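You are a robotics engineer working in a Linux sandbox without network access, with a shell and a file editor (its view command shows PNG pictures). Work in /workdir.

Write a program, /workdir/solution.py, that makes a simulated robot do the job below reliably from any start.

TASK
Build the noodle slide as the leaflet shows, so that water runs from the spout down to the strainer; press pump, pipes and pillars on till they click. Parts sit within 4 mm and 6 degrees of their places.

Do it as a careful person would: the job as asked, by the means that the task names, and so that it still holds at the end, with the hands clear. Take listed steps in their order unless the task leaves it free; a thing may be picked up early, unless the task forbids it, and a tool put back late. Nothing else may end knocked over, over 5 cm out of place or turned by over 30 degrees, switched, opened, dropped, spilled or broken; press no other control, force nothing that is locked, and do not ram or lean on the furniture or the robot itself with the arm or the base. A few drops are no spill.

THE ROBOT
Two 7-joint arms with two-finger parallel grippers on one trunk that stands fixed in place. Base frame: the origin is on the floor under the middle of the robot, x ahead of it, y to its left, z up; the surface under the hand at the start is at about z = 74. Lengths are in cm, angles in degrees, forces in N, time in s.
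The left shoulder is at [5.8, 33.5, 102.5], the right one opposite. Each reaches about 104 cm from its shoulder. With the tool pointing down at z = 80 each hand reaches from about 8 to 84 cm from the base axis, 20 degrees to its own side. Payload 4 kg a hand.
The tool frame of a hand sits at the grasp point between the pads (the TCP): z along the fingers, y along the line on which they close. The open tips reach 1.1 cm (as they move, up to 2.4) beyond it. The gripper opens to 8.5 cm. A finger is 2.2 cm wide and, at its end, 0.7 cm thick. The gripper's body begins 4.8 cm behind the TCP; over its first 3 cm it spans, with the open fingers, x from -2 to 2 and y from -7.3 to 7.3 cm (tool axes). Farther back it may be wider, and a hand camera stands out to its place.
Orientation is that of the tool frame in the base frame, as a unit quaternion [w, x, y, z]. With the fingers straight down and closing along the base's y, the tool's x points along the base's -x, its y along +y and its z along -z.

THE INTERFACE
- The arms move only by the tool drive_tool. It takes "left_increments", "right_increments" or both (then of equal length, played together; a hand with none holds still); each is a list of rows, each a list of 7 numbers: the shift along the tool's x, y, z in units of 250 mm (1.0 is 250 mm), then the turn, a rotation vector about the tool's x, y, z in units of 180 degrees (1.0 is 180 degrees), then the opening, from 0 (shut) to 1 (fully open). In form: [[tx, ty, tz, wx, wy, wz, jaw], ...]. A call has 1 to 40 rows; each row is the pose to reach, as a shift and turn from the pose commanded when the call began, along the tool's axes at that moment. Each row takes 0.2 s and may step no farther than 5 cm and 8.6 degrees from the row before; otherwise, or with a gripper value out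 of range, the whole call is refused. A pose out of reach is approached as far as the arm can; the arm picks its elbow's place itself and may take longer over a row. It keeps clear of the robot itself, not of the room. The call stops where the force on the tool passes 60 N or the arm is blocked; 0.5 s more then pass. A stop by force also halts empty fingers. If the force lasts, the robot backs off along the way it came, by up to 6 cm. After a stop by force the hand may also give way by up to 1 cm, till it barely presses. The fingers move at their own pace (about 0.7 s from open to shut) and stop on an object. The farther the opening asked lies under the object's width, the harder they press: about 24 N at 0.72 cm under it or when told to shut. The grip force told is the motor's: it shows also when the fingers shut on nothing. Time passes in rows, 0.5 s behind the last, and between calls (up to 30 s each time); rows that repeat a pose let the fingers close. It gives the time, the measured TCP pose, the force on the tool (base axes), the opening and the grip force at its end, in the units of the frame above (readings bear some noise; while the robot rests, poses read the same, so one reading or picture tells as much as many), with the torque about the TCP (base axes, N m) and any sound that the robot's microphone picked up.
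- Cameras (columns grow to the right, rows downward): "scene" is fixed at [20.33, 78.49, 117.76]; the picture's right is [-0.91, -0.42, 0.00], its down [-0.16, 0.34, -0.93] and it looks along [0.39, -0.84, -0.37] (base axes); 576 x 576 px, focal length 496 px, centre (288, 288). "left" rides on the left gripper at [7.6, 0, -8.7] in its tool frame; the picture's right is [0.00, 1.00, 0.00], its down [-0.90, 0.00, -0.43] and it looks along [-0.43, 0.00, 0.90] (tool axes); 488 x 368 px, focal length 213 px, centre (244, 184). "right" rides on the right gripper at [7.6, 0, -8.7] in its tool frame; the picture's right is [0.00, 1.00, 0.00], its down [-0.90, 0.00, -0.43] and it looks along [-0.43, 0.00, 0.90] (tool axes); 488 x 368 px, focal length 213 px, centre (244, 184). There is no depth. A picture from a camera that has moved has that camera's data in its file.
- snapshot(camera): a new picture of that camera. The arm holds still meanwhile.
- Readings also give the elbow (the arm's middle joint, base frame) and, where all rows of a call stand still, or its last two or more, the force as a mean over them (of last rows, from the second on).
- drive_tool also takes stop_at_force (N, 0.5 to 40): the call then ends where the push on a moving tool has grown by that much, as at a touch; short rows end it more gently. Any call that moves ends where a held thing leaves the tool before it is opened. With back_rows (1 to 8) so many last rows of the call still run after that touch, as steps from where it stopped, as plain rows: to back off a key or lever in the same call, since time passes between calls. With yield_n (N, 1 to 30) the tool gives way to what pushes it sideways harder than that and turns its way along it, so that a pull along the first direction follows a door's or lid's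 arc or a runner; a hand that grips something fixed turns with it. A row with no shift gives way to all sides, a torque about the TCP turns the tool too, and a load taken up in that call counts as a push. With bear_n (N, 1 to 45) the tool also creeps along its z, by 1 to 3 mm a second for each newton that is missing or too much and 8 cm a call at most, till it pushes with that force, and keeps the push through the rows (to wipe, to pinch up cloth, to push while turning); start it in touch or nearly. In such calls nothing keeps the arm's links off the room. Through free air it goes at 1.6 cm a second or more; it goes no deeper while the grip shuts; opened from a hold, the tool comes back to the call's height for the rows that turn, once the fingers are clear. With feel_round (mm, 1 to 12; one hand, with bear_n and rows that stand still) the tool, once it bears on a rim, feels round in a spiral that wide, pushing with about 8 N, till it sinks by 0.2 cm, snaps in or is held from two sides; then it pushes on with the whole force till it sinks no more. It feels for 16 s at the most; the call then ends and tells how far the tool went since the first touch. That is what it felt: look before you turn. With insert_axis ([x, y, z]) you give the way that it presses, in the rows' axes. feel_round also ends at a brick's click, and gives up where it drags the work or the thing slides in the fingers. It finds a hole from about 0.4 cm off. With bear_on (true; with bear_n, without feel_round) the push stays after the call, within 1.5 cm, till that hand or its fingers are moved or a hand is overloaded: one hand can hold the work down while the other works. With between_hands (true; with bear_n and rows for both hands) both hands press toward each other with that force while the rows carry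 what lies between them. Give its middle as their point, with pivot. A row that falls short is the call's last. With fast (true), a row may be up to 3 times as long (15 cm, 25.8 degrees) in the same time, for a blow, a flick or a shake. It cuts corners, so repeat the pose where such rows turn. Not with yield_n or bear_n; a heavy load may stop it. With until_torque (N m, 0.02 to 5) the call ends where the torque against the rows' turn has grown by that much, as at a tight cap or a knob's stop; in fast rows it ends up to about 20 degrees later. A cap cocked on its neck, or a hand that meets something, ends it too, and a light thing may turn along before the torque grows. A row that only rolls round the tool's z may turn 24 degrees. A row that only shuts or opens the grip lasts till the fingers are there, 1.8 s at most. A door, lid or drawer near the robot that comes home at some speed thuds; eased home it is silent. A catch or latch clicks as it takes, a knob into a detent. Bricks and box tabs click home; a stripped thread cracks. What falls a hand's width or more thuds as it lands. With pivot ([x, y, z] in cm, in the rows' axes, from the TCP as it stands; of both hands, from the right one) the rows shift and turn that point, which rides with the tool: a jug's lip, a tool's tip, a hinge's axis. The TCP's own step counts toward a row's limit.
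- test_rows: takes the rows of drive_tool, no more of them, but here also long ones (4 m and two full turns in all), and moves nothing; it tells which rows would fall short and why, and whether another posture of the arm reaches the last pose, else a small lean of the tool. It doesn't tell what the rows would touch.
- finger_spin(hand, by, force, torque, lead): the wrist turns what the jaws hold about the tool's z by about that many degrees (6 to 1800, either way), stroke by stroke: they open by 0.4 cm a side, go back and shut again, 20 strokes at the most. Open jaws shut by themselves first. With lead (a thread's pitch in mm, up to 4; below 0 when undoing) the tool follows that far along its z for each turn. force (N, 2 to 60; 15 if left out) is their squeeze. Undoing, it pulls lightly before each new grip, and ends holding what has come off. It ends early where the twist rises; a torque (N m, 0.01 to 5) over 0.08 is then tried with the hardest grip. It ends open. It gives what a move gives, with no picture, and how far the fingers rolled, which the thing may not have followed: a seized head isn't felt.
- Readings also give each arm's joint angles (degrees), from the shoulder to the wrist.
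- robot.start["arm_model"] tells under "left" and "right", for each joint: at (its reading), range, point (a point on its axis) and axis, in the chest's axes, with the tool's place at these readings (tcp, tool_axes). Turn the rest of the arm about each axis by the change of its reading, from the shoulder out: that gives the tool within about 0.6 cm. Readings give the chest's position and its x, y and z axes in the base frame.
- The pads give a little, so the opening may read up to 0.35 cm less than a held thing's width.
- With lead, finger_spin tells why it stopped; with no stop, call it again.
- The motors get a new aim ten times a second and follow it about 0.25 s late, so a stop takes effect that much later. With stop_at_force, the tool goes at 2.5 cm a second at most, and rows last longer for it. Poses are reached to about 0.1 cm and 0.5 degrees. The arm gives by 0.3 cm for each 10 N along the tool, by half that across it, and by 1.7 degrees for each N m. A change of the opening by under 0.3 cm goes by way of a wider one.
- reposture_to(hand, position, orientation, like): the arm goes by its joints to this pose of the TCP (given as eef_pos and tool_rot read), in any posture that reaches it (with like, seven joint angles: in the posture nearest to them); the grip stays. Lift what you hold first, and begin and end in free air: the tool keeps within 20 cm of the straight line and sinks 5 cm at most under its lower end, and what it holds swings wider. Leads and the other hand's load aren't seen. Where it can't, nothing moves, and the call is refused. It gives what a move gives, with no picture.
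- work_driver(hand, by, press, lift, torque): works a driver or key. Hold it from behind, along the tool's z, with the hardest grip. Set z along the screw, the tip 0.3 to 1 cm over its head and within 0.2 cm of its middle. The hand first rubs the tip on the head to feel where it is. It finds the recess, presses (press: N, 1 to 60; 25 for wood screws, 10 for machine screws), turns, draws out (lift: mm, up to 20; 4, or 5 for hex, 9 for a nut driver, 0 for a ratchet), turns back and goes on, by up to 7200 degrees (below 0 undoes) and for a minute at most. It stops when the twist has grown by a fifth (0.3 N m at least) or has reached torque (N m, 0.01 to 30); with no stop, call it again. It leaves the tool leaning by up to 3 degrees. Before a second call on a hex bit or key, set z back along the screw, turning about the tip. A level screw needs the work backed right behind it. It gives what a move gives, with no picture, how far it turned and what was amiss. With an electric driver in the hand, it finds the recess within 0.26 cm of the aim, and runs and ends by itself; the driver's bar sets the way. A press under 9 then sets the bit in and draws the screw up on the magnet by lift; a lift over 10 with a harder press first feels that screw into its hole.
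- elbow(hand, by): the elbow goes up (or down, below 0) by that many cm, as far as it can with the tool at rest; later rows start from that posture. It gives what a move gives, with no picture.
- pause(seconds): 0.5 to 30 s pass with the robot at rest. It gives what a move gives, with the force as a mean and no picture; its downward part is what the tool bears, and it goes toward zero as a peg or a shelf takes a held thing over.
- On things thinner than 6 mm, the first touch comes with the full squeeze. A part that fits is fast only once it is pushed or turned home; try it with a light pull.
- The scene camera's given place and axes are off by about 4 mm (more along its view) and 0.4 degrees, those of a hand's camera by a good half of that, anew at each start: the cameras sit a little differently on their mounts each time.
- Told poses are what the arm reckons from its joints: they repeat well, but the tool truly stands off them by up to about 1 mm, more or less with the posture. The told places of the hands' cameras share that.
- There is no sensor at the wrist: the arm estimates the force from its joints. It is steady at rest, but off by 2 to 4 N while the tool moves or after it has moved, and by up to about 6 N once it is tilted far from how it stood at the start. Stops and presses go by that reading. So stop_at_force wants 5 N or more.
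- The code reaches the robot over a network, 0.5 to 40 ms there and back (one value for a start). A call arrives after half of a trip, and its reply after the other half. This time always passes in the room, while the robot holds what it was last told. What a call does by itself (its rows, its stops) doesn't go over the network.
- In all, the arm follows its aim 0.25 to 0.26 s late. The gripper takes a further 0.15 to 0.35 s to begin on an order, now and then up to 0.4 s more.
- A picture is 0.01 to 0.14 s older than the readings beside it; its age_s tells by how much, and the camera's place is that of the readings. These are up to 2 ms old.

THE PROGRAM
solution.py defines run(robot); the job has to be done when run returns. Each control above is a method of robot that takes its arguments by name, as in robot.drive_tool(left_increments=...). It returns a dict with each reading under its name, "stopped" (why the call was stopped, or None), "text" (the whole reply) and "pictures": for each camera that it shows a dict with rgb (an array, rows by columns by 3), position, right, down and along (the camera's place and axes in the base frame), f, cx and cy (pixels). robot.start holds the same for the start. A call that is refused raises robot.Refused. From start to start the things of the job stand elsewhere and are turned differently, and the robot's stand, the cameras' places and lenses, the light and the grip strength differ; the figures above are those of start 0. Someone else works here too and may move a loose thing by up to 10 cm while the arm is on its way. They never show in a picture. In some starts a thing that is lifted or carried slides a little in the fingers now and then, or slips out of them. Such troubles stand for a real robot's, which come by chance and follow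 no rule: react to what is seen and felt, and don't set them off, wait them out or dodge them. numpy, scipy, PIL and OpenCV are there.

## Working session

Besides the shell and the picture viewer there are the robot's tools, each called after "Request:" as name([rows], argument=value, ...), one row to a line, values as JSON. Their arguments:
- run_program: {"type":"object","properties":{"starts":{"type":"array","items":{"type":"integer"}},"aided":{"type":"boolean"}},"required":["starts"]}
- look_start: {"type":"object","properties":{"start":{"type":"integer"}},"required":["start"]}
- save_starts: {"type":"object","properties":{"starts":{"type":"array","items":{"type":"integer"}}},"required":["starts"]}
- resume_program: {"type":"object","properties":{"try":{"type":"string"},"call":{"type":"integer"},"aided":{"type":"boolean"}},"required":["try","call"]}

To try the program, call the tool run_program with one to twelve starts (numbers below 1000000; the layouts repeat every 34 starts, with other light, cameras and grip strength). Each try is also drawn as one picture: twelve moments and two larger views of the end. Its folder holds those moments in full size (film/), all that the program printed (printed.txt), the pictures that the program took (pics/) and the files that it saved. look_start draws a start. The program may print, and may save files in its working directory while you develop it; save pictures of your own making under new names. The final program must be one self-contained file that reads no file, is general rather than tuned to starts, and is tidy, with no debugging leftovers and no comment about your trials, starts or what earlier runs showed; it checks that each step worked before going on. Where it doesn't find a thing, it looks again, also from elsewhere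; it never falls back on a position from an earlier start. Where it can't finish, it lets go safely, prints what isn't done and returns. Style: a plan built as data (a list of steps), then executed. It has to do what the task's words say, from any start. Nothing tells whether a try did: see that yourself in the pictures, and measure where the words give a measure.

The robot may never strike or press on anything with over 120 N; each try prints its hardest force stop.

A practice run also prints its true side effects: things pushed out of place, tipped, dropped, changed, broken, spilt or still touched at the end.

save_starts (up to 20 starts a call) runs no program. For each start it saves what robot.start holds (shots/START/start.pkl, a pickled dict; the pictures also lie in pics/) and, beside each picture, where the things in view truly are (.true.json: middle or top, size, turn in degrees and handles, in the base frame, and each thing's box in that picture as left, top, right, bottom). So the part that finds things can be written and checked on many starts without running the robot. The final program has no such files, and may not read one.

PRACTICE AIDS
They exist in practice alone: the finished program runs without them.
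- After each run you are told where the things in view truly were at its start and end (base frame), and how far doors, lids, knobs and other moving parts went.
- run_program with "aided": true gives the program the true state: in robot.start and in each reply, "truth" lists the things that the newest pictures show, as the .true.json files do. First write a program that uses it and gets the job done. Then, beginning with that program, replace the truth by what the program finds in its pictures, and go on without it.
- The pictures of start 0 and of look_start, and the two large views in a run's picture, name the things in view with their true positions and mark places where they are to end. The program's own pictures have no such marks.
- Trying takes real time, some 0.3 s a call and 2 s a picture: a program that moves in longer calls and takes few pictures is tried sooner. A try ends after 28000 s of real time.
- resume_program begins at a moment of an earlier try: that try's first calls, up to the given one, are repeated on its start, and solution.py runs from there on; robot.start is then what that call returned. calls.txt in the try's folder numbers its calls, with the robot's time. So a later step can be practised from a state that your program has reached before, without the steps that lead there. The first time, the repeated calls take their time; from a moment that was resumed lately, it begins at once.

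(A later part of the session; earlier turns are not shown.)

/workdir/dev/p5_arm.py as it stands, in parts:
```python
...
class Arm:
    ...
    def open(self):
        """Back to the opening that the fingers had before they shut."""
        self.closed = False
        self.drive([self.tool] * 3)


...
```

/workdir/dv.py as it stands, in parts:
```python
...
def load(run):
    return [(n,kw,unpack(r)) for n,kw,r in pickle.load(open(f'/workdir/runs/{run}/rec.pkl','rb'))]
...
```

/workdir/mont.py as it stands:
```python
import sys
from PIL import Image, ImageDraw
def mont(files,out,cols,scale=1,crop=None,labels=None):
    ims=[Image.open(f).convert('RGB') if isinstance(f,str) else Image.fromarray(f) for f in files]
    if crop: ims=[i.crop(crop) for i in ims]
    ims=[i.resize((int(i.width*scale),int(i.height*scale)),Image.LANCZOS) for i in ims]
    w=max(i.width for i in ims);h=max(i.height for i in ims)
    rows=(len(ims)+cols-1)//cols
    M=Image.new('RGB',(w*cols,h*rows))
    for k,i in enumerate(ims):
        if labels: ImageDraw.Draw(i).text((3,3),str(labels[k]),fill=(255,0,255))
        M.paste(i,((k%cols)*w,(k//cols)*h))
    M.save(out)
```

```bash
cd /workdir; cat dev/p5*.py; cat dev/p2*.py
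```

```text
# ---------------------------------------------------------------- an arm

HAND_LENGTH, UPPER_ARM, FOREARM = 30.95, 42.08, 31.43
SHORTEST_STRETCH, LONGEST_STRETCH = 30.0, 72.0
PLAIN_POSTURE = [-32, 7, 0, 94, 0, 80, 6]
DOWN = turn(y=180)


class Setback(Exception):
    """A step didn't go as planned."""


def between(a, b, pitch=4.6, angle=8.0):
    """Evenly spaced poses from just after a to b."""
    vector = rotation_vector(inverse(a) @ b)
    count = int(max(distance(a, b) / pitch, np.linalg.norm(vector) / angle)) + 1
    return [shift(*(b - a)[:3, 3] * k / count) @ a @ turn(*vector * k / count) for k in range(1, count + 1)]


class Arm:
    def __init__(self, robot, name):
        self.robot, self.name = robot, name
        self.side = 1 if name == "left" else -1
        self.shoulder = np.array([5.8, 33.5 * self.side, 102.5])
        self.note(robot.start)
        self.opening, self.closed = FULLY_OPEN, False
        self.heard = ""
        self.held, self.hold, self.source = None, None, None
        self.mount = np.zeros(6)
        self.gains = Picture(robot.start["pictures"][name], self.width, self.mount).gains

    def note(self, reply):
        position, quaternion, width, joints = (np.array(reply[f"{self.name}_{what}"], float)
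                                               for what in ("eef_pos", "tool_rot", "grip_width", "joint angles"))
        self.tool = shift(*position)
        self.tool[:3, :3] = Rotation.from_quat(np.roll(quaternion, -1)).as_matrix()
        self.width, self.joints = float(np.clip(width, 0, FULLY_OPEN)), joints

    def look(self):
        picture = Picture(self.robot.snapshot(camera=self.name)["pictures"][self.name], self.width, self.mount, self.gains)
        self.tool = picture.tool
        return picture

    def is_empty(self):
        return not self.held or self.width < self.held.kind.width - 0.9

    def check_grip(self):
        if self.held and self.is_empty():
            raise Setback(f"the {self.held.kind.name} slipped out of the fingers")

    def posture(self, pose):
        """With the elbow up: the stretch from shoulder to wrist, the wrist's bend and its roll."""
        way = pose[:3, 3] - HAND_LENGTH * pose[:3, 2] - self.shoulder
        stretch, way = np.linalg.norm(way), unit(way)
        along = (UPPER_ARM ** 2 - FOREARM ** 2 + stretch ** 2) / (2 * stretch)
        rise = np.sqrt(max(UPPER_ARM ** 2 - along ** 2, 0)) * unit(UP - way[2] * way)
        x, y, z = unit((stretch - along) * way - rise) @ pose[:3, :3]
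        return stretch, np.degrees(np.arccos(z)), -np.degrees(np.arctan2(y, x))

    def leaned(self, pose):
        """The pose, leaned about the TCP as far as the arm's length asks."""
        axis = unit(np.cross(pose[:3, 2], pose[:3, 3] - self.shoulder))
        for angle in np.arange(0, 45, 0.5):
            trial = turned_about(pose, pose[:3, 3], axis * angle)
            if np.linalg.norm(trial[:3, 3] - HAND_LENGTH * trial[:3, 2] - self.shoulder) <= LONGEST_STRETCH:
                break
        return trial

    def swing(self, a, b):
        """Poses from a to b, turning the way round that the wrist's roll allows."""
        short = heading(b @ inverse(a))
        ways = []
        for yaw in (short, short - np.copysign(360, short)):
            tilt = rotation_vector(inverse(a) @ turn(z=-yaw) @ b)
            count = int(max(distance(a, b) / 4.4, np.hypot(yaw, np.linalg.norm(tilt)) / 7.5)) + 1
            poses = [shift(*(b - a)[:3, 3] * k) @ turned_about(a, a[:3, 3], (0, 0, yaw * k)) @ turn(*tilt * k)
                     for k in np.linspace(0, 1, count + 1)]
            rolls = [self.joints[6] * self.side] + [self.posture(pose)[2] for pose in poses]
            ways.append((max(abs(np.unwrap(rolls, period=360)[-1]), 150) + 0.15 * abs(yaw), poses[1:]))
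        return [self.leaned(pose) for pose in min(ways, key=lambda way: way[0])[1]]

    def drive(self, poses, **options):
        """Moves the tool through the poses. Returns why it stopped early, or None."""
        while poses:
            start, rows = self.tool, []
            steps = between(start, poses[0]) + poses[1:]
            poses = steps[:1] + [pose for a, b in zip(steps, steps[1:]) for pose in between(a, b)]
            while poses and len(rows) < 40 and not (rows and np.linalg.norm(rows[-1][3:6]) > 0.9):
                step = inverse(start) @ poses.pop(0)
                rows.append([*(step[:3, 3] / 25).tolist(), *(rotation_vector(step) / 180).tolist(),
                             0.0 if self.closed else float(self.opening / FULLY_OPEN)])
            try:
                reply = self.robot.drive_tool(**{f"{self.name}_increments": rows}, **options)
            except self.robot.Refused as refusal:
                raise Setback(f"a move was refused: {refusal}")
            self.note(reply)
            self.heard += str(reply.get("heard") or "")
            if reply["stopped"]:
                return str(reply["stopped"])
        return None

    def move(self, poses):
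        """A move through free air, which has to arrive."""
        if not poses:
            return
        stopped = self.drive(list(poses))
        self.check_grip()
        if stopped:
            raise Setback(f"the {self.name} hand stopped: {stopped}")
        if distance(self.tool, poses[-1]) > 1.5 or angle_between(self.tool, poses[-1]) > 5:
            raise Setback(f"the {self.name} hand fell short of its aim")

    def is_wound(self):
        """Passing the elbow round the shoulder's upright axis winds that joint toward its limit."""
        return abs(self.joints[2]) > 60 or self.joints[1] < -5

    def unwind(self):
        """Takes the plain posture for the pose at rest."""
        quaternion = np.roll(Rotation.from_matrix(self.tool[:3, :3]).as_quat(), 1)
        try:
            self.note(self.robot.reposture_to(hand=self.name, position=self.tool[:3, 3].tolist(),
                                              orientation=quaternion.tolist(), like=PLAIN_POSTURE))
        except self.robot.Refused:
            print(f"the {self.name} arm keeps its posture")

    def shut(self):
        self.closed = True
        self.drive([self.tool] * 3)

    def open(self):
        """Back to the opening that the fingers had before they shut."""
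        self.closed = False
        self.drive([self.tool] * 3)


def camera_pose(target, yaw, slant, gap):
    """The tool pose from which the camera, gap away, has the target in clear view.

    The tool closes along y turned by yaw. With no slant the target lies straight below the camera.
    """
    pose = turn(z=yaw) @ turn(y=15 - slant) @ DOWN
    ray = apply(turn(z=yaw) @ turn(y=-slant), -UP)
    return shift(*target - gap * ray - (pose @ CAMERA)[:3, 3]) @ pose


# ---------------------------------------------------------------- the kit

TABLE = 74.0
FLOOR = 0.6
PEG = 1.0
POSTS = {"red": (-8.5, 1.6), "yellow": (-1.6, -8.5), "blue": (8.5, -1.6), "white": (1.6, 8.5)}
PUMP_PEG = (-4.5, 4.5)
STRAINER_RING = (-9.1, 9.5)
POT_RINGS = ((-2.1, -2.55), (3.5, -0.37))


def pillar_mesh(height, colour):
    shoulder = height - 1.3
    return Mesh(square([(0, 0), (1.58, 0), (1.58, 1.8), (0.98, 1.8), (0.98, shoulder), (0.68, shoulder),
                        (0.68, height - 0.05), (0, height - 0.05)], [colour] * 3 + [TAN] * 2 + [colour] * 2))


def pipe_mesh(height, colour):
    shoulder = height - 1.3
    return Mesh(lathe([(0, 0), (1.35, 0), (1.35, 1.5), (0.9, 2.0), (0.9, shoulder), (0.62, shoulder), (0.62, height),
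                       (0.42, height), (0.42, shoulder), (0, shoulder)], [colour] * 7 + [DARK] * 2, 20))


def pump_mesh():
    return Mesh(lathe([(0, 0), (1.82, 0), (1.82, 3.25), (1.6, 3.48), (0.63, 3.48), (0.63, 4.78), (0.42, 4.78),
                       (0.42, 3.5), (0, 3.5)], [WHITE] * 6 + [DARK] * 2))


def cup_mesh(foot, rim, colour, rim_colour):
    return Mesh(lathe([(0, 0), (foot, 0), (foot, 0.75), (rim, 4), (rim - 0.22, 4), (foot - 0.22, 0.4), (0, 0.4)],
                      [colour] * 3 + [rim_colour] + [colour] * 2, 28))


def chute_mesh():
    """Water runs along +x; the socket stands at the origin."""
    back, wall, mouth, outer, inner = -9.11, -8.81, 9.14, 2.22, 1.97
    trough = [lathe([(0, back), (outer, back), (outer, mouth), (inner, mouth), (inner, wall), (0, wall)],
                    [GREEN, GREEN, LIME, LIME, GREEN], 12, 180, -90),
              block((0, -outer, back), (0.01, outer, wall), GREEN)]
    trough += [block((0, side, wall), (0.01, side + outer - inner, mouth), GREEN) for side in (-outer, inner)]
    return Mesh(*[moved(shift(z=4.1) @ turn(y=94.1), piece) for piece in trough],
                block((-1.95, -1.4, 0), (1.95, 1.4, 1.5), GREEN))


def spout_mesh():
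    """The nozzle points along +x; the cap stands at the origin."""
    def tube(a, b):
        way = np.subtract(b, a)
        pose = shift(*a) @ turn(y=np.degrees(np.arctan2(way[0], way[2])))
        return moved(pose, lathe([(0.47, 0), (0.47, np.linalg.norm(way))], PALE, 12))

    bends = [(1.6, 0, 2.4), (5.0, 0, 2.4), (5.56, 0, 2.16), (5.8, 0, 1.6), (5.8, 0, 0.7)]
    return Mesh(lathe([(0, 0), (1.61, 0), (1.61, 2.8), (1.3, 3.18), (0, 3.18)], GREEN),
                *[tube(a, b) for a, b in zip(bends, bends[1:])])


def mark_pieces():
    """The basin's coloured plates and pegs."""
    plates = [moved(shift(*POSTS[name], FLOOR), square([(1.94, 0), (0.68, 0), (0.68, PEG), (0, PEG)], colour))
              for name, colour in (("red", RED), ("yellow", YELLOW), ("blue", BLUE), ("white", WHITE))]
    return plates + [moved(shift(*PUMP_PEG, FLOOR), lathe([(0.61, 0), (0.61, PEG), (0, PEG)], WHITE, 16))]


def wall_pieces():
    x, y = 14.0, 14.8
    return [block((*low, 0), (*high, 3.55), DARK) for low, high in
            (((-x, -y), (0.4 - x, y)), ((x - 0.4, -y), (x, y)), ((-x, -y), (x, 0.4 - y)), ((-x, y - 0.4), (x, y)))]


def ring_pieces():
    return [moved(shift(*place, FLOOR), lathe([(inner + 0.35, 0), (inner + 0.35, 0.55), (inner, 0.55), (inner, 0)], DARK))
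            for place, inner in ((STRAINER_RING, 2.95), (POT_RINGS[0], 2.35), (POT_RINGS[1], 2.35))]


def leaflet_piece(ys, zs, colour):
    return moved(turn(y=27), block((0, ys[0], zs[0]), (0.1, ys[1], zs[1]), colour))


MARKS = Mesh(*mark_pieces())
BASIN = Mesh(*mark_pieces(), *wall_pieces(), *ring_pieces())
LEAFLET = Mesh(leaflet_piece((-21, 21), (0, 29.7), WHITE))
LEAFLET_PRINT = Mesh(*[leaflet_piece((y - 3, y + 3), (z, z + 4), DARK) for y in range(-16, 17, 8) for z in (11, 20)],
                     *[leaflet_piece(ys, (2, 7.5), DARK) for ys in ((-18, -11), (-6, 2))],
                     *[leaflet_piece((-21, 21), zs, WHITE) for zs in ((0, 1), (8.6, 9.8), (16.5, 19))],
                     *[leaflet_piece(ys, (0, 9), WHITE) for ys in ((-21, -18.5), (-10, -7), (3.5, 5), (19.8, 21))])


def side_rest(mesh):
    """The pose in which a round or square mesh lies on its side, with its middle over the origin."""
    rest = min((turn(y=angle) for angle in np.arange(70, 110, 0.25)),
               key=lambda pose: apply(pose, mesh.cloud.mean(0))[2] - apply(pose, mesh.vertices)[:, 2].min())
    return shift(-apply(rest, mesh.middle)[0], 0, -apply(rest, mesh.vertices)[:, 2].min()) @ rest


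class Kind:
    """A sort of part. It looks the same after a turn by period (0: after any turn), and it is
    gripped with the TCP at height over its foot, where it is width wide."""

    def __init__(self, name, mesh, period, height, width):
        self.name, self.mesh, self.period, self.height, self.width = name, mesh, period, height, width
        self.fallen = side_rest(mesh) if period < 360 else None

    def alike(self, pose, reference):
        """Of the poses that look like this one, the one nearest to the reference."""
        spin = heading(inverse(pose) @ reference)
        return pose @ turn(z=spin - wrapped(spin, self.period) if self.period else spin)


CHUTE = Kind("chute", chute_mesh(), 360, 3.7, 4.4)
RED_PILLAR = Kind("red pillar", pillar_mesh(16.8, RED), 90, 13.0, 2.0)
YELLOW_PILLAR = Kind("yellow pillar", pillar_mesh(12.8, YELLOW), 90, 9.0, 2.0)
BLUE_PILLAR = Kind("blue pillar", pillar_mesh(8.8, BLUE), 90, 5.4, 2.0)
WHITE_PILLAR = Kind("white pillar", pillar_mesh(4.8, WHITE), 90, 2.9, 3.2)
POT = Kind("red pot", cup_mesh(2.2, 2.48, RED, RED), 0, 3.5, 4.95)
STRAINER = Kind("strainer", cup_mesh(2.83, 3.87, TAN, PALE), 0, 4.2, 7.75)
SLEEVE = Kind("blue sleeve", Mesh(lathe([(1.9, 0), (2.16, 0), (2.16, 2.8), (1.9, 2.8), (1.9, 0)], CYAN)), 0, 3.0, 4.35)
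GREEN_PIPE = Kind("green pipe", pipe_mesh(11.8, GREEN), 0, 8.2, 1.8)
BROWN_PIPE = Kind("brown pipe", pipe_mesh(8.6, BROWN), 0, 5.2, 1.8)
SPOUT = Kind("spout", spout_mesh(), 360, 2.9, 3.2)
PUMP = Kind("pump", pump_mesh(), 0, 3.0, 3.6)

# The easiest to tell come first.
KIT = [CHUTE] * 4 + [POT] * 2 + [RED_PILLAR, YELLOW_PILLAR, SLEEVE, BLUE_PILLAR, BROWN_PIPE, GREEN_PIPE, SPOUT,
                                 STRAINER, PUMP, WHITE_PILLAR]


# ---------------------------------------------------------------- the plan

Step = namedtuple("Step", "text kind place depth clicks")


def at(spot, z=FLOOR, yaw=0.0):
    """A place in the basin's frame."""
    return shift(*spot, z) @ turn(z=yaw)


# depth is how far the part slides from first touch to its seat.
PLAN = [
    Step("press the pump onto the round peg", PUMP, at(PUMP_PEG), 1.0, True),
    Step("slip the blue sleeve over the pump", SLEEVE, at(PUMP_PEG), 3.5, False),
    Step("set a red pot into the near ring", POT, at(POT_RINGS[0]), 0.6, False),
    Step("set a red pot into the far ring", POT, at(POT_RINGS[1]), 0.6, False),
    Step("set the strainer into the large ring", STRAINER, at(STRAINER_RING), 0.6, False),
    Step("press the green pipe onto the pump", GREEN_PIPE, at(PUMP_PEG, 4.0), 1.3, True),
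    Step("press the white pillar onto the white peg", WHITE_PILLAR, at(POSTS["white"]), 1.0, True),
    Step("press the blue pillar onto the blue peg", BLUE_PILLAR, at(POSTS["blue"]), 1.0, True),
    Step("press the yellow pillar onto the yellow peg", YELLOW_PILLAR, at(POSTS["yellow"]), 1.0, True),
    Step("press the red pillar onto the red peg", RED_PILLAR, at(POSTS["red"]), 1.0, True),
    Step("set a chute on the white pillar", CHUTE, at(POSTS["white"], 4.0, 180), 1.3, False),
    Step("set a chute on the blue pillar", CHUTE, at(POSTS["blue"], 8.0, 90), 1.3, False),
    Step("set a chute on the yellow pillar", CHUTE, at(POSTS["yellow"], 12.0, 0), 1.3, False),
    Step("set a chute on the red pillar", CHUTE, at(POSTS["red"], 16.0, -90), 1.3, False),
    Step("press the brown pipe onto the green pipe", BROWN_PIPE, at(PUMP_PEG, 14.4), 1.3, True),
    Step("set the spout on the brown pipe, over the top chute", SPOUT, at(PUMP_PEG, 21.6, 135), 1.3, False),
]
```

```bash
cd /workdir; cat dev/p1*.py; ls runs | tail -8; tail -60 runs/019*/trace.txt | cut -c1-220
```

```text
"""Builds the noodle slide in the order of its leaflet.

Every part is known as a small mesh. The hand cameras find the parts by fitting these meshes to
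their pictures, a planner chooses hand, grip and path by reach and clearance, and each step of
PLAN is checked by feel and by sight before the next one begins. Lengths in cm, angles in degrees.
"""
import itertools
from collections import Counter, namedtuple

import cv2
import numpy as np
from scipy.spatial import cKDTree
from scipy.spatial.transform import Rotation

# ---------------------------------------------------------------- poses (4 x 4 matrices)

UP = np.array([0.0, 0.0, 1.0])


def shift(x=0.0, y=0.0, z=0.0):
    pose = np.eye(4)
    pose[:3, 3] = x, y, z
    return pose


def turn(x=0.0, y=0.0, z=0.0):
    """The turn by a rotation vector."""
    pose = np.eye(4)
    pose[:3, :3] = cv2.Rodrigues(np.radians([x, y, z], dtype=float))[0]
    return pose


def twist(v):
    return shift(*v[:3]) @ turn(*v[3:6])


def inverse(pose):
    back = np.eye(4)
    back[:3, :3] = pose[:3, :3].T
    back[:3, 3] = -pose[:3, 3] @ pose[:3, :3]
    return back


def apply(pose, points):
    return np.asarray(points, float) @ pose[:3, :3].T + pose[:3, 3]


def rotation_vector(pose):
    return Rotation.from_matrix(pose[:3, :3]).as_rotvec(degrees=True)


def angle_between(a, b):
    return np.linalg.norm(rotation_vector(inverse(a) @ b))


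def turned_about(pose, point, vector):
    return shift(*point) @ turn(*vector) @ shift(*-np.asarray(point)) @ pose


def heading(pose):
    return np.degrees(np.arctan2(pose[1, 0] - pose[0, 1], pose[0, 0] + pose[1, 1]))


def lean(pose):
    return np.degrees(np.arccos(np.clip(pose[2, 2], -1, 1)))


def is_fallen(pose):
    return bool(lean(pose) > 45)


def distance(a, b):
    return np.linalg.norm(a[:3, 3] - b[:3, 3])


def wrapped(angle, period=360.0):
    return (angle + period / 2) % period - period / 2


def unit(v):
    return v / (np.linalg.norm(v, axis=-1, keepdims=True) + 1e-12)


def lattice(xs, ys, pitch, z):
    """Points on a level grid between the given bounds."""
    x, y = np.meshgrid(np.arange(xs[0], xs[1] + 1e-6, pitch), np.arange(ys[0], ys[1] + 1e-6, pitch))
    return np.stack([x.ravel(), y.ravel(), np.full(x.size, z)], 1)


# ---------------------------------------------------------------- meshes

DARK, WHITE, RED, YELLOW, BLUE, CYAN, GREEN, LIME, BROWN, TAN, PALE = range(11)


def lathe(profile, colour, sides=24, arc=360.0, start=0.0):
    """Triangles swept by a profile of (radius, height) that runs outward, up and inward."""
    angles = np.radians(start + np.linspace(0, arc, sides + 1))
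    rings = np.array([[(r * np.cos(a), r * np.sin(a), z) for a in angles] for r, z in profile])
    a, b, c, d = rings[:-1, :-1], rings[:-1, 1:], rings[1:, 1:], rings[1:, :-1]
    triangles = np.stack([np.stack([a, b, c], 2), np.stack([a, c, d], 2)], 2).reshape(-1, 3, 3)
    return triangles, np.repeat(np.broadcast_to(colour, len(profile) - 1), 2 * sides)


def square(profile, colour):
    """The same with a square section; the profile gives half widths."""
    return lathe([(r * np.sqrt(2), z) for r, z in profile], colour, 4, start=45)


def block(low, high, colour):
    triangles, colours = square([(0, 0), (0.5, 0), (0.5, 1), (0, 1)], colour)
    return (triangles + (0.5, 0.5, 0)) * np.subtract(high, low) + low, colours


def moved(pose, piece):
    return apply(pose, piece[0]), piece[1]


class Mesh:
    """Coloured triangles, the edges between them and a cloud of points on them."""

    def __init__(self, *pieces):
        corners = np.concatenate([p[0] for p in pieces])
        normals = np.cross(corners[:, 1] - corners[:, 0], corners[:, 2] - corners[:, 0])
        areas = np.linalg.norm(normals, axis=1) / 2
        real = areas > 1e-6
        self.corners, self.normals = corners[real], unit(normals[real])
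        self.colours = np.concatenate([p[1] for p in pieces])[real]
        self.low, self.high = corners.min((0, 1)), corners.max((0, 1))
        self.middle = (self.low + self.high) / 2
        self.radius = np.linalg.norm(corners - self.middle, axis=2).max()

        self.vertices, index = np.unique(self.corners.reshape(-1, 3).round(4) + 0.0, axis=0, return_inverse=True)
        sharing = {}
        for face, triple in enumerate(index.reshape(-1, 3)):
            for pair in itertools.combinations(sorted(triple), 2):
                sharing.setdefault(pair, []).append(face)
        self.ends = self.vertices[np.array(list(sharing))]
        self.sides = np.array([(faces[0], faces[-1]) for faces in sharing.values()])
        first, second = self.sides.T
        self.creases = ((np.sum(self.normals[first] * self.normals[second], 1) < 0.77)
                        | (self.colours[first] != self.colours[second]) | (first == second))

        random = np.random.default_rng(0)
        self.cloud_faces = random.choice(real.sum(), int(min(5 * areas.sum(), 4000)) + 20, p=areas[real] / areas[real].sum())
        mix = random.dirichlet((1, 1, 1), len(self.cloud_faces))
        self.cloud = np.einsum("nk,nkd->nd", mix, self.corners[self.cloud_faces])
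        self.points = np.concatenate([self.cloud, self.vertices])
016_start19
016_start3
016_start34
016_start35
016_start9
017_start3
018_start10
019_start10
[247]     seat -> True gap 0.05 8s
[250]     track_basin -> True <[51.55 -2.99 74.  ] yaw0.1 lean0.0> 
[250]     misfit -> ((0.37 <[42.49  6.36 74.65] yaw134.8 lean0.3>) 0.34)  
[250]     fit_part ->   19s
[250] attempt  press the green pipe onto the pump 0
[250] pick  T(0.1 right green pipe <[ 63.17 -39.08  74.  ] yaw-1.0 lean0.0> tilt0 o3.3 [0.  0.  8.2] 150 225)
[254]     relocate ->  green pipe<[ 63.18 -39.14  74.  ] yaw149.0 lean0.0> 
[256]       {'stop_at_force': 9.0} -> [63.21, -39.16, 82.2] F[-2.6, 1.2, 0.1] w3.32  
[260]     pick ->  w1.8 hold <[ 0.07 -0.04  0.07] yaw-0.3 lean0.3> 7s
[262] TEST DROP green pipe 2.5 25
[266]    !! seat the green pipe slipped out of the fingers
[266]    !! fit_part the green pipe slipped out of the fingers
[266]    !! attempt the green pipe slipped out of the fingers
[268] look_again 
[286]     track_basin -> True <[51.54 -2.99 74.  ] yaw0.0 lean0.0> 
[286]     misfit -> ((0.48 <[55.02 -3.43 74.65] yaw0.0 lean0.4>) 0.24)  
[286]     misfit -> ((0.50 <[49.38 -5.57 74.63] yaw0.0 lean0.2>) 0.19)  
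[286]     misfit -> ((0.51 <[42.44  6.49 74.57] yaw0.0 lean0.1>) 0.03)  
[286]     find_parts ->  chute:[49.7 26.1] chute:[72.  34.2] chute:[57.2 28.1] chute:[39.1 34.8] red pillar:[ 62.4 -30. ] yellow pillar:[ 52.3 -32.5] blue pillar:[ 33.2 -26.9] brown pipe:[ 75.9 -39.1] green pipe:[ 60.2 -
[286] attempt  press the green pipe onto the pump 0
[286]     plan_detour -> (T(9.1 right green pipe <[ 60.17 -40.35  75.42] yaw119.6 lean92.8> tilt102 o3.3 [-1.67  0.    3.25] 0 0) <[ 54.48 -48.27  75.42] yaw45.0 lean92.8>)  44s
[286] pick  T(9.1 right green pipe <[ 60.17 -40.35  75.42] yaw119.6 lean92.8> tilt102 o3.3 [-1.67  0.    3.25] 0 0)
[289]     relocate ->  green pipe<[ 60.2  -40.37  75.42] yaw119.6 lean92.8> 
[291]       {'stop_at_force': 9.0} -> [58.57, -37.38, 76.89] F[-2.0, 0.7, 0.6] w3.28  
[295]     pick ->  w1.72 hold <[-0.09  0.    0.1 ] yaw-0.1 lean0.2> 16s
[299]     check_hold -> ([-0.02 -0.01  0.03 -0.01  0.2  -0.19] 0.60)
[301]       {'stop_at_force': 8.0} -> [56.71, -46.03, 76.9] F[-2.3, 0.3, 0.9] w1.72 stopped in row 9 (right hand): the force on the tool changed by as muc 
[304]     relocate ->  green pipe<[ 54.48 -48.25  75.42] yaw45.1 lean92.8> 
[304]     set_down ->   9s
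[304] attempt  press the green pipe onto the pump 0
[304]     plan_detour -> (T(7.1 right green pipe <[ 54.48 -48.25  75.42] yaw45.1 lean92.8> tilt54 o3.3 [-1.66  0.    4.81] 0 150) <[ 40.65 -38.11  74.  ] yaw0.0 lean0.0>)  
[304] pick  T(7.1 right green pipe <[ 54.48 -48.25  75.42] yaw45.1 lean92.8> tilt54 o3.3 [-1.66  0.    4.81] 0 150)
[308]     relocate ->  green pipe<[ 54.54 -48.21  75.42] yaw44.9 lean92.8> 
[310]       {'stop_at_force': 9.0} -> [57.97, -44.82, 76.82] F[1.7, 0.0, 0.7] w3.32  
[314]     pick ->  w1.72 hold <[-0.05  0.02 -0.13] yaw-0.1 lean0.2> 8s
[318]     check_hold -> ([-0.02 -0.02  0.    0.03 -0.05  0.06] 0.60)
[320]       {'stop_at_force': 8.0} -> [42.06, -38.93, 79.01] F[1.4, -0.4, 0.1] w1.72 stopped in row 10 (right hand): the force on the tool changed by as mu 
[323]     relocate ->  green pipe<[ 40.69 -38.1   74.  ] yaw150.0 lean0.0> 
[323]     set_down ->   10s
[323] attempt  press the green pipe onto the pump 0
[323] pick  T(0.6 right green pipe <[ 40.69 -38.1   74.  ] yaw150.0 lean0.0> tilt6 o3.3 [0.  0.  8.2] 15 225)
[324]    !! pick the right hand fell short of its aim
[324]    !! fit_part the right hand fell short of its aim
[324]    !! attempt the right hand fell short of its aim
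[324] look_again 
[325]    !! look_again the right hand fell short of its aim
[325] look_again 
[326]    !! look_again the right hand fell short of its aim
[326] look_again 
[327]    !! look_again the right hand fell short of its aim
[327] look_again 
[328]    !! look_again the right hand fell short of its aim
[328] look_again 
[329]    !! look_again the right hand fell short of its aim
[329] look_again 
[330]    !! look_again the right hand fell short of its aim
[330] look_again 
[331]    !! look_again the right hand fell short of its aim
[331] look_again 
[332]    !! look_again the right hand fell short of its aim
```

```bash
cd /workdir; cat t31.py; cat t11.py; cat dv.py; cat chk.py; python -c "
import pickle
s=pickle.load(open('shots/0/start.pkl','rb'))
for j in s['arm_model']['right']['joints'] if 'joints' in s['arm_model']['right'] else s['arm_model']['right']: print(j)
"
```

```text
from t11 import *
rng=np.random.default_rng(int(sys.argv[1]))
for i in map(int,sys.argv[2:]):
    sc,arms=true_scene(i);out=[];t=time.time()
    for st in PLAN:
        ps=[p for p in sc.loose(st.kind) if p.pose is not None]
        if not ps: continue
        p=ps[0]
        if st.kind in (GREEN_PIPE,BROWN_PIPE,RED_PILLAR,YELLOW_PILLAR,BLUE_PILLAR):
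            pts=sc.points(p);m=p.kind.mesh
            for _ in range(50):
                F=turn(z=rng.uniform(0,360))@p.kind.fallen;F[:2,3]=p.pose[:2,3]+F[:2,2]*1.5;F[2,3]+=74
                if clearance(np.array([(m.low,m.high)]),F,pts)>0.05: break
            p.pose=F;d=p.kind.name[:5]+':'
            for _ in range(5):
                tr=plan_transfer(sc,arms,ps,sc.basin@st.place)
                if tr: break
                try: tr,stn=plan_detour(sc,arms,ps,sc.basin@st.place,0)
                except Setback: d+=f'FAIL{p.pose[:2,3].round()}{p.pose[:2,2].round(1)}';break
                d+=('L' if is_fallen(stn) else 'U' if tr.part is p else 'n')+f'{tr.cost:.0f} ';tr.part.pose=stn
            out.append(d)
        p.step=st;sc.set_basin(sc.basin)
    print(i,'|'.join(out),round(time.time()-t),flush=True)
from dv import *
BAS={0:(56.5,-3),1:(56.5,-8),2:(51.5,2),3:(51.5,2),4:(61.5,-3),5:(56.5,-3),6:(51.5,-8),7:(61.5,-8),8:(56.5,-8),9:(56.5,7),10:(51.5,-3),11:(51.5,7),12:(51.5,-8),13:(51.5,7),14:(56.5,-8),15:(66.5,2),16:(61.5,-3),17:(56.5,7),18:(61.5,-13),19:(51.5,-3)}
def true_scene(i):
    s=pickle.load(open(f'shots/{i}/start.pkl','rb'))
    class R: start=s
    arms=[Arm(R,'left'),Arm(R,'right')];sc=Scene();sc.set_basin(shift(*BAS[i],74))
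    sc.find_leaflet([Picture(s['pictures'][h],8.5,np.zeros(6)) for h in('left','right')])
    for k,T in start_truth(i):
        [p for p in sc.parts if p.kind is KIND[k] and p.pose is None][0].pose=T
    return sc,arms
if __name__=='__main__':
  for i in map(int,sys.argv[1:]):
    sc,arms=true_scene(i);t=time.time();out=[]
    for st in PLAN:
        ps=[p for p in sc.loose(st.kind) if p.pose is not None]
        if not ps: out.append('?');continue
        tr=plan_transfer(sc,arms,ps,sc.basin@st.place);d=''
        for _ in range(3):
            if tr: break
            tr,stn=plan_detour(sc,arms,ps,sc.basin@st.place,0);d+=f'[{tr.part.kind.name} {tr.part.pose[:2,3].round()}->{stn[:2,3].round()} {tr.cost:.0f}]';tr.part.pose=stn
            tr=plan_transfer(sc,arms,ps,sc.basin@st.place)
        if d: out.append(d)
        p=tr.part if tr else ps[0]
        out.append(f'{tr.arm.name[0]}{lean(tr.grip.pose@DOWN):.0f}'+(f'({tr.cost:.0f})' if tr.cost>3 else '') if tr else 'NONE'+str(p.pose[:2,3].round()))
        p.step=st;sc.set_basin(sc.basin)
    print(i,(sc.leaflet-sc.basin)[:2,3].round(),' '.join(out),round(time.time()-t))
import pickle,json,glob,sys,time
from mont import *
def lib(*names):
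    return ''.join(open(f'/workdir/dev/{n}.py').read() for n in names)
exec(compile(lib('p1_shapes','p2_kit','p3_sight','p4_search','p5_arm','p6_scene','p7_plan'),'lib','exec'))
def tool_of(read,h):
    q=read[h+'_tool_rot'];T=np.eye(4);T[:3,:3]=Rotation.from_quat([q[1],q[2],q[3],q[0]]).as_matrix();T[:3,3]=read[h+'_eef_pos'];return T
def mkpic(l,mount,gains=None):
    return Picture(l['pic'],l['read'][l['cam']+'_grip_width'],mount[l['cam']],gains and gains[l['cam']])
def overlay(pic,solids,scale=3,crop=None,pad=14,free=True):
    im=cv2.resize(np.clip(pic.rgb,0,255).astype(np.uint8),None,fx=scale,fy=scale,interpolation=cv2.INTER_CUBIC)
    vs=[(m,inverse(pic.pose)@T) for m,T in solids];allp=[]
    for m,v in vs:
        pts,n,_=outline(pic,m,v,(),2.0)
        if not len(pts): continue
        P=apply(v,pts);px=pic.pixels(P)
        ok=unhidden(P,vs)&(pic.shows(px)|(not free));allp.append(px[ok])
        for u in px[ok]: cv2.circle(im,tuple(int(k) for k in (u+.5)*scale*16-8),10,(255,0,255),-1,cv2.LINE_AA,4)
    if free:
        cs,_=cv2.findContours(cv2.resize(pic.free,None,fx=scale,fy=scale,interpolation=cv2.INTER_NEAREST),cv2.RETR_LIST,cv2.CHAIN_APPROX_NONE);cv2.drawContours(im,cs,-1,(0,255,255),1)
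    if crop is True and allp and len(allp[0]):
        a=allp[0];lo=np.maximum(a.min(0)-pad,0)*scale;hi=(a.max(0)+pad)*scale
        im=im[int(lo[1]):int(hi[1]),int(lo[0]):int(hi[0])]
    elif crop and crop is not True: im=im[crop[1]*scale:crop[3]*scale,crop[0]*scale:crop[2]*scale]
    return im.copy()
MESH=dict(pump=PUMP,sleeve=SLEEVE,pot=POT,strainer=STRAINER,green=GREEN_PIPE,brown=BROWN_PIPE,red=RED_PILLAR,yellow=YELLOW_PILLAR,blue=BLUE_PILLAR,white=WHITE_PILLAR,chute=CHUTE,spout=SPOUT);KIND=dict(MESH);MESH={k:v.mesh for k,v in KIND.items()}
NAMES={'green chute':'chute','blue filter sleeve':'sleeve','water spout':'spout','noodle strainer':'strainer','red relish pot':'pot','red pillar':'red','yellow pillar':'yellow','blue pillar':'blue','white pillar':'white','little white pump':'pump','long green pipe':'green','short brown pipe':'brown'}
def truepose(t):
    k=NAMES[t['name']];m=MESH[k]
    return k,shift(t['centre'][0],t['centre'][1],t['foot_top_z'][0])@turn(z=t['yaw'])@shift(-m.middle[0],0,0)
def start_truth(i):
    T={}
    for c in ['scene','right','left']:
        for t in json.load(open(f'/workdir/shots/{i}/pics/000_{c}.true.json'))['things']: T[(t['name'],tuple(t['centre']))]=t
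    return [truepose(t) for t in T.values() if t['name'] in NAMES]
def render_labels(pic,solids,step=1):
    lab=np.full((pic.height,pic.width),-1);dep=np.full(lab.shape,np.inf);who=np.full(lab.shape,-1)
    for k,(m,T) in enumerate(solids):
        v=inverse(pic.pose)@T;P=apply(v,m.vertices)
        if (P[:,2]<1).any(): continue
        px=pic.pixels(P);lo=np.maximum(np.floor(px.min(0)),0).astype(int);hi=np.minimum(np.ceil(px.max(0))+1,(pic.width,pic.height)).astype(int)
        if (hi<=lo).any(): continue
        X,Y=np.meshgrid(np.arange(lo[0],hi[0]),np.arange(lo[1],hi[1]));X=X.ravel();Y=Y.ravel();C=apply(v,m.corners)
        front=np.sum(C[:,0]*(m.normals@v[:3,:3].T),1)<0;C=C[front];col=m.colours[front]
        for a in range(0,len(X),8000):
            x,y=X[a:a+8000],Y[a:a+8000]
            d,f=first_hits(np.stack([(x-pic.centre[0])/pic.focal,(y-pic.centre[1])/pic.focal,x*0+1.],1),C)
            ok=d<dep[y,x];dep[y[ok],x[ok]]=d[ok];lab[y[ok],x[ok]]=col[f[ok]];who[y[ok],x[ok]]=k
    return lab,who

PAL=np.array([(40,40,60),(255,255,255),(255,0,0),(255,255,0),(0,0,255),(0,220,255),(0,160,0),(170,255,120),(130,60,0),(230,150,60),(255,200,255)],float)
def classes(pic):
    k=pic.shades.argmax(0);w=pic.shades.max(0)[...,None]
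    return (PAL[k]*w+np.array([128,128,128])*(1-w)).astype(np.uint8)*pic.free[...,None]

def unpack(rep):
    rep=dict(rep)
    if rep.get('pictures'): rep['pictures']={c:{**p,'rgb':cv2.imdecode(np.frombuffer(p['rgb'],np.uint8),1)} for c,p in rep['pictures'].items()}
    return rep
def load(run):
    return [(n,kw,unpack(r)) for n,kw,r in pickle.load(open(f'/workdir/runs/{run}/rec.pkl','rb'))]
def run_mount(run):
    import re,os
    f=f'/workdir/runs/{run}/trace.txt'
    if not os.path.exists(f): return None
    l=[l for l in open(f) if 'calibrate' in l][-1];a=re.findall(r'\[([^\]]*)\]',l)[-2:]
    return {h:np.array(v.split(),float) for h,v in zip(('left','right'),a)}
def run_pictures(run,mount=None,keep=lambda k:True):
    mount=mount or run_mount(run)
    L=load(run);s=L[0][2];mount=mount or {h:np.zeros(6) for h in('left','right')}
    w={h:s[h+'_grip_width'] for h in mount};g={h:Picture(s['pictures'][h],w[h],mount[h]).gains for h in mount};out=[]
    for k,(n,kw,r) in enumerate(L):
        for h in mount: w[h]=r.get(h+'_grip_width',w[h])
        if n=='snapshot' and keep(k):
            h=kw['camera'];p=Picture(r['pictures'][h],min(w[h],8.5),mount[h],g[h]);p.hand=h;p.w=w[h];p.call=k;p.truth=r.get('truth');out.append(p)
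    return out,mount

def fit_on_table(mesh, pose, pictures, others, reaches=(4, 2.5, 1.5), spread=(0.6, 0.6, 10)):
    backs = [inverse(picture.pose) for picture in pictures]
    x, support = fit(mesh, pictures, lambda x: backs @ slid(pose, x), spread, others, reaches)
    return slid(pose, x), support
def truths(P):
    T={}
    for p in P:
        for t in p.truth:
            if t['name'] in NAMES: T[(t['name'],tuple(np.round(t['centre'])))]=(*truepose(t),t)
    return list(T.values())
# verdict from the truth in an aided run: every part against its place in the basin's frame (basin fitted to the four pillars)
from dv import *
import re
def verdict(run):
    L=pickle.load(open(f'runs/{run}/rec.pkl','rb'));T=[]
    for n,kw,r in L[::-1][:14]:
        for t in r.get('truth') or []:
            if t['name'] in NAMES and not any(u['name']==t['name'] and np.linalg.norm(np.subtract(u['centre'],t['centre']))<1.5 for u in T): T.append(t)
    P=[(truepose(t),t['tilt']) for t in T];pl={k:p for (k,p),_ in P if k in POSTS or k=='pump'};ref={**POSTS,'pump':PUMP_PEG}
    pl={k:p for k,p in pl.items() if abs(p[2,3]-74.6)<.15}
    if len(pl)<3: return 'too few fast parts'
    a=np.array([ref[k] for k in pl]);b=np.array([p[:2,3] for p in pl.values()]);a0,b0=a-a.mean(0),b-b.mean(0)
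    B=turn(z=np.degrees(np.arctan2(np.sum(a0[:,0]*b0[:,1]-a0[:,1]*b0[:,0]),np.sum(a0*b0))));B[:3,3]=(*(b.mean(0)-B[:2,:2]@a.mean(0)),74)
    bad=[];wd=wy=0
    for st in PLAN:
        c=[(distance(p,B@st.place),p,tl) for (k,p),tl in P if KIND[k] is st.kind]
        if not c: bad.append('unseen '+st.kind.name);continue
        d,p,tl=min(c,key=lambda v:v[0]);y=abs(wrapped(heading(p)-heading(B@st.place),st.kind.period)) if st.kind.period else 0
        if d>.35 or y>4.5 or tl>3: bad.append(f'{st.kind.name} d{d:.2f} y{y:.0f} t{tl}')
        else: wd,wy=max(wd,d),max(wy,y)
    return f'{"OK" if not bad else bad} worst {wd:.2f}cm {wy:.1f}deg basin yaw {heading(B):.1f}'
for pat in sys.argv[1:]:
  for d in sorted(glob.glob(f'runs/{pat}*')):
    run=d[5:];tr=open(d+'/trace.txt').read()
    jumps=[m for m in re.findall(r'\[(\d+)\]\s+check_hold -> \(\[([^\]]*)\] ([\d.]+)',tr) if (np.abs(np.array(m[1].split(),float))>(.2,.2,.22,2,2,2)).any() or float(m[2])<.28]
    q=[float(x) for x in re.findall(r'misfit -> \(\(([\d.]+)',tr)]
    print(run,verdict(run),'feels',tr.count('feel_round'),'minq',min(q,default=0))
    for m in jumps: print('     slide',m[0],np.array(m[1].split(),float),m[2])
    for l in tr.split('\n'):
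        if re.search(r'!! (attempt|look_again)|TEST DROP|thud|Error|plan_detour|seat -> False|passed its|blocked',l): print('    ',l[:170])
at
range
point
axis
slides
tcp
tool_axes
```

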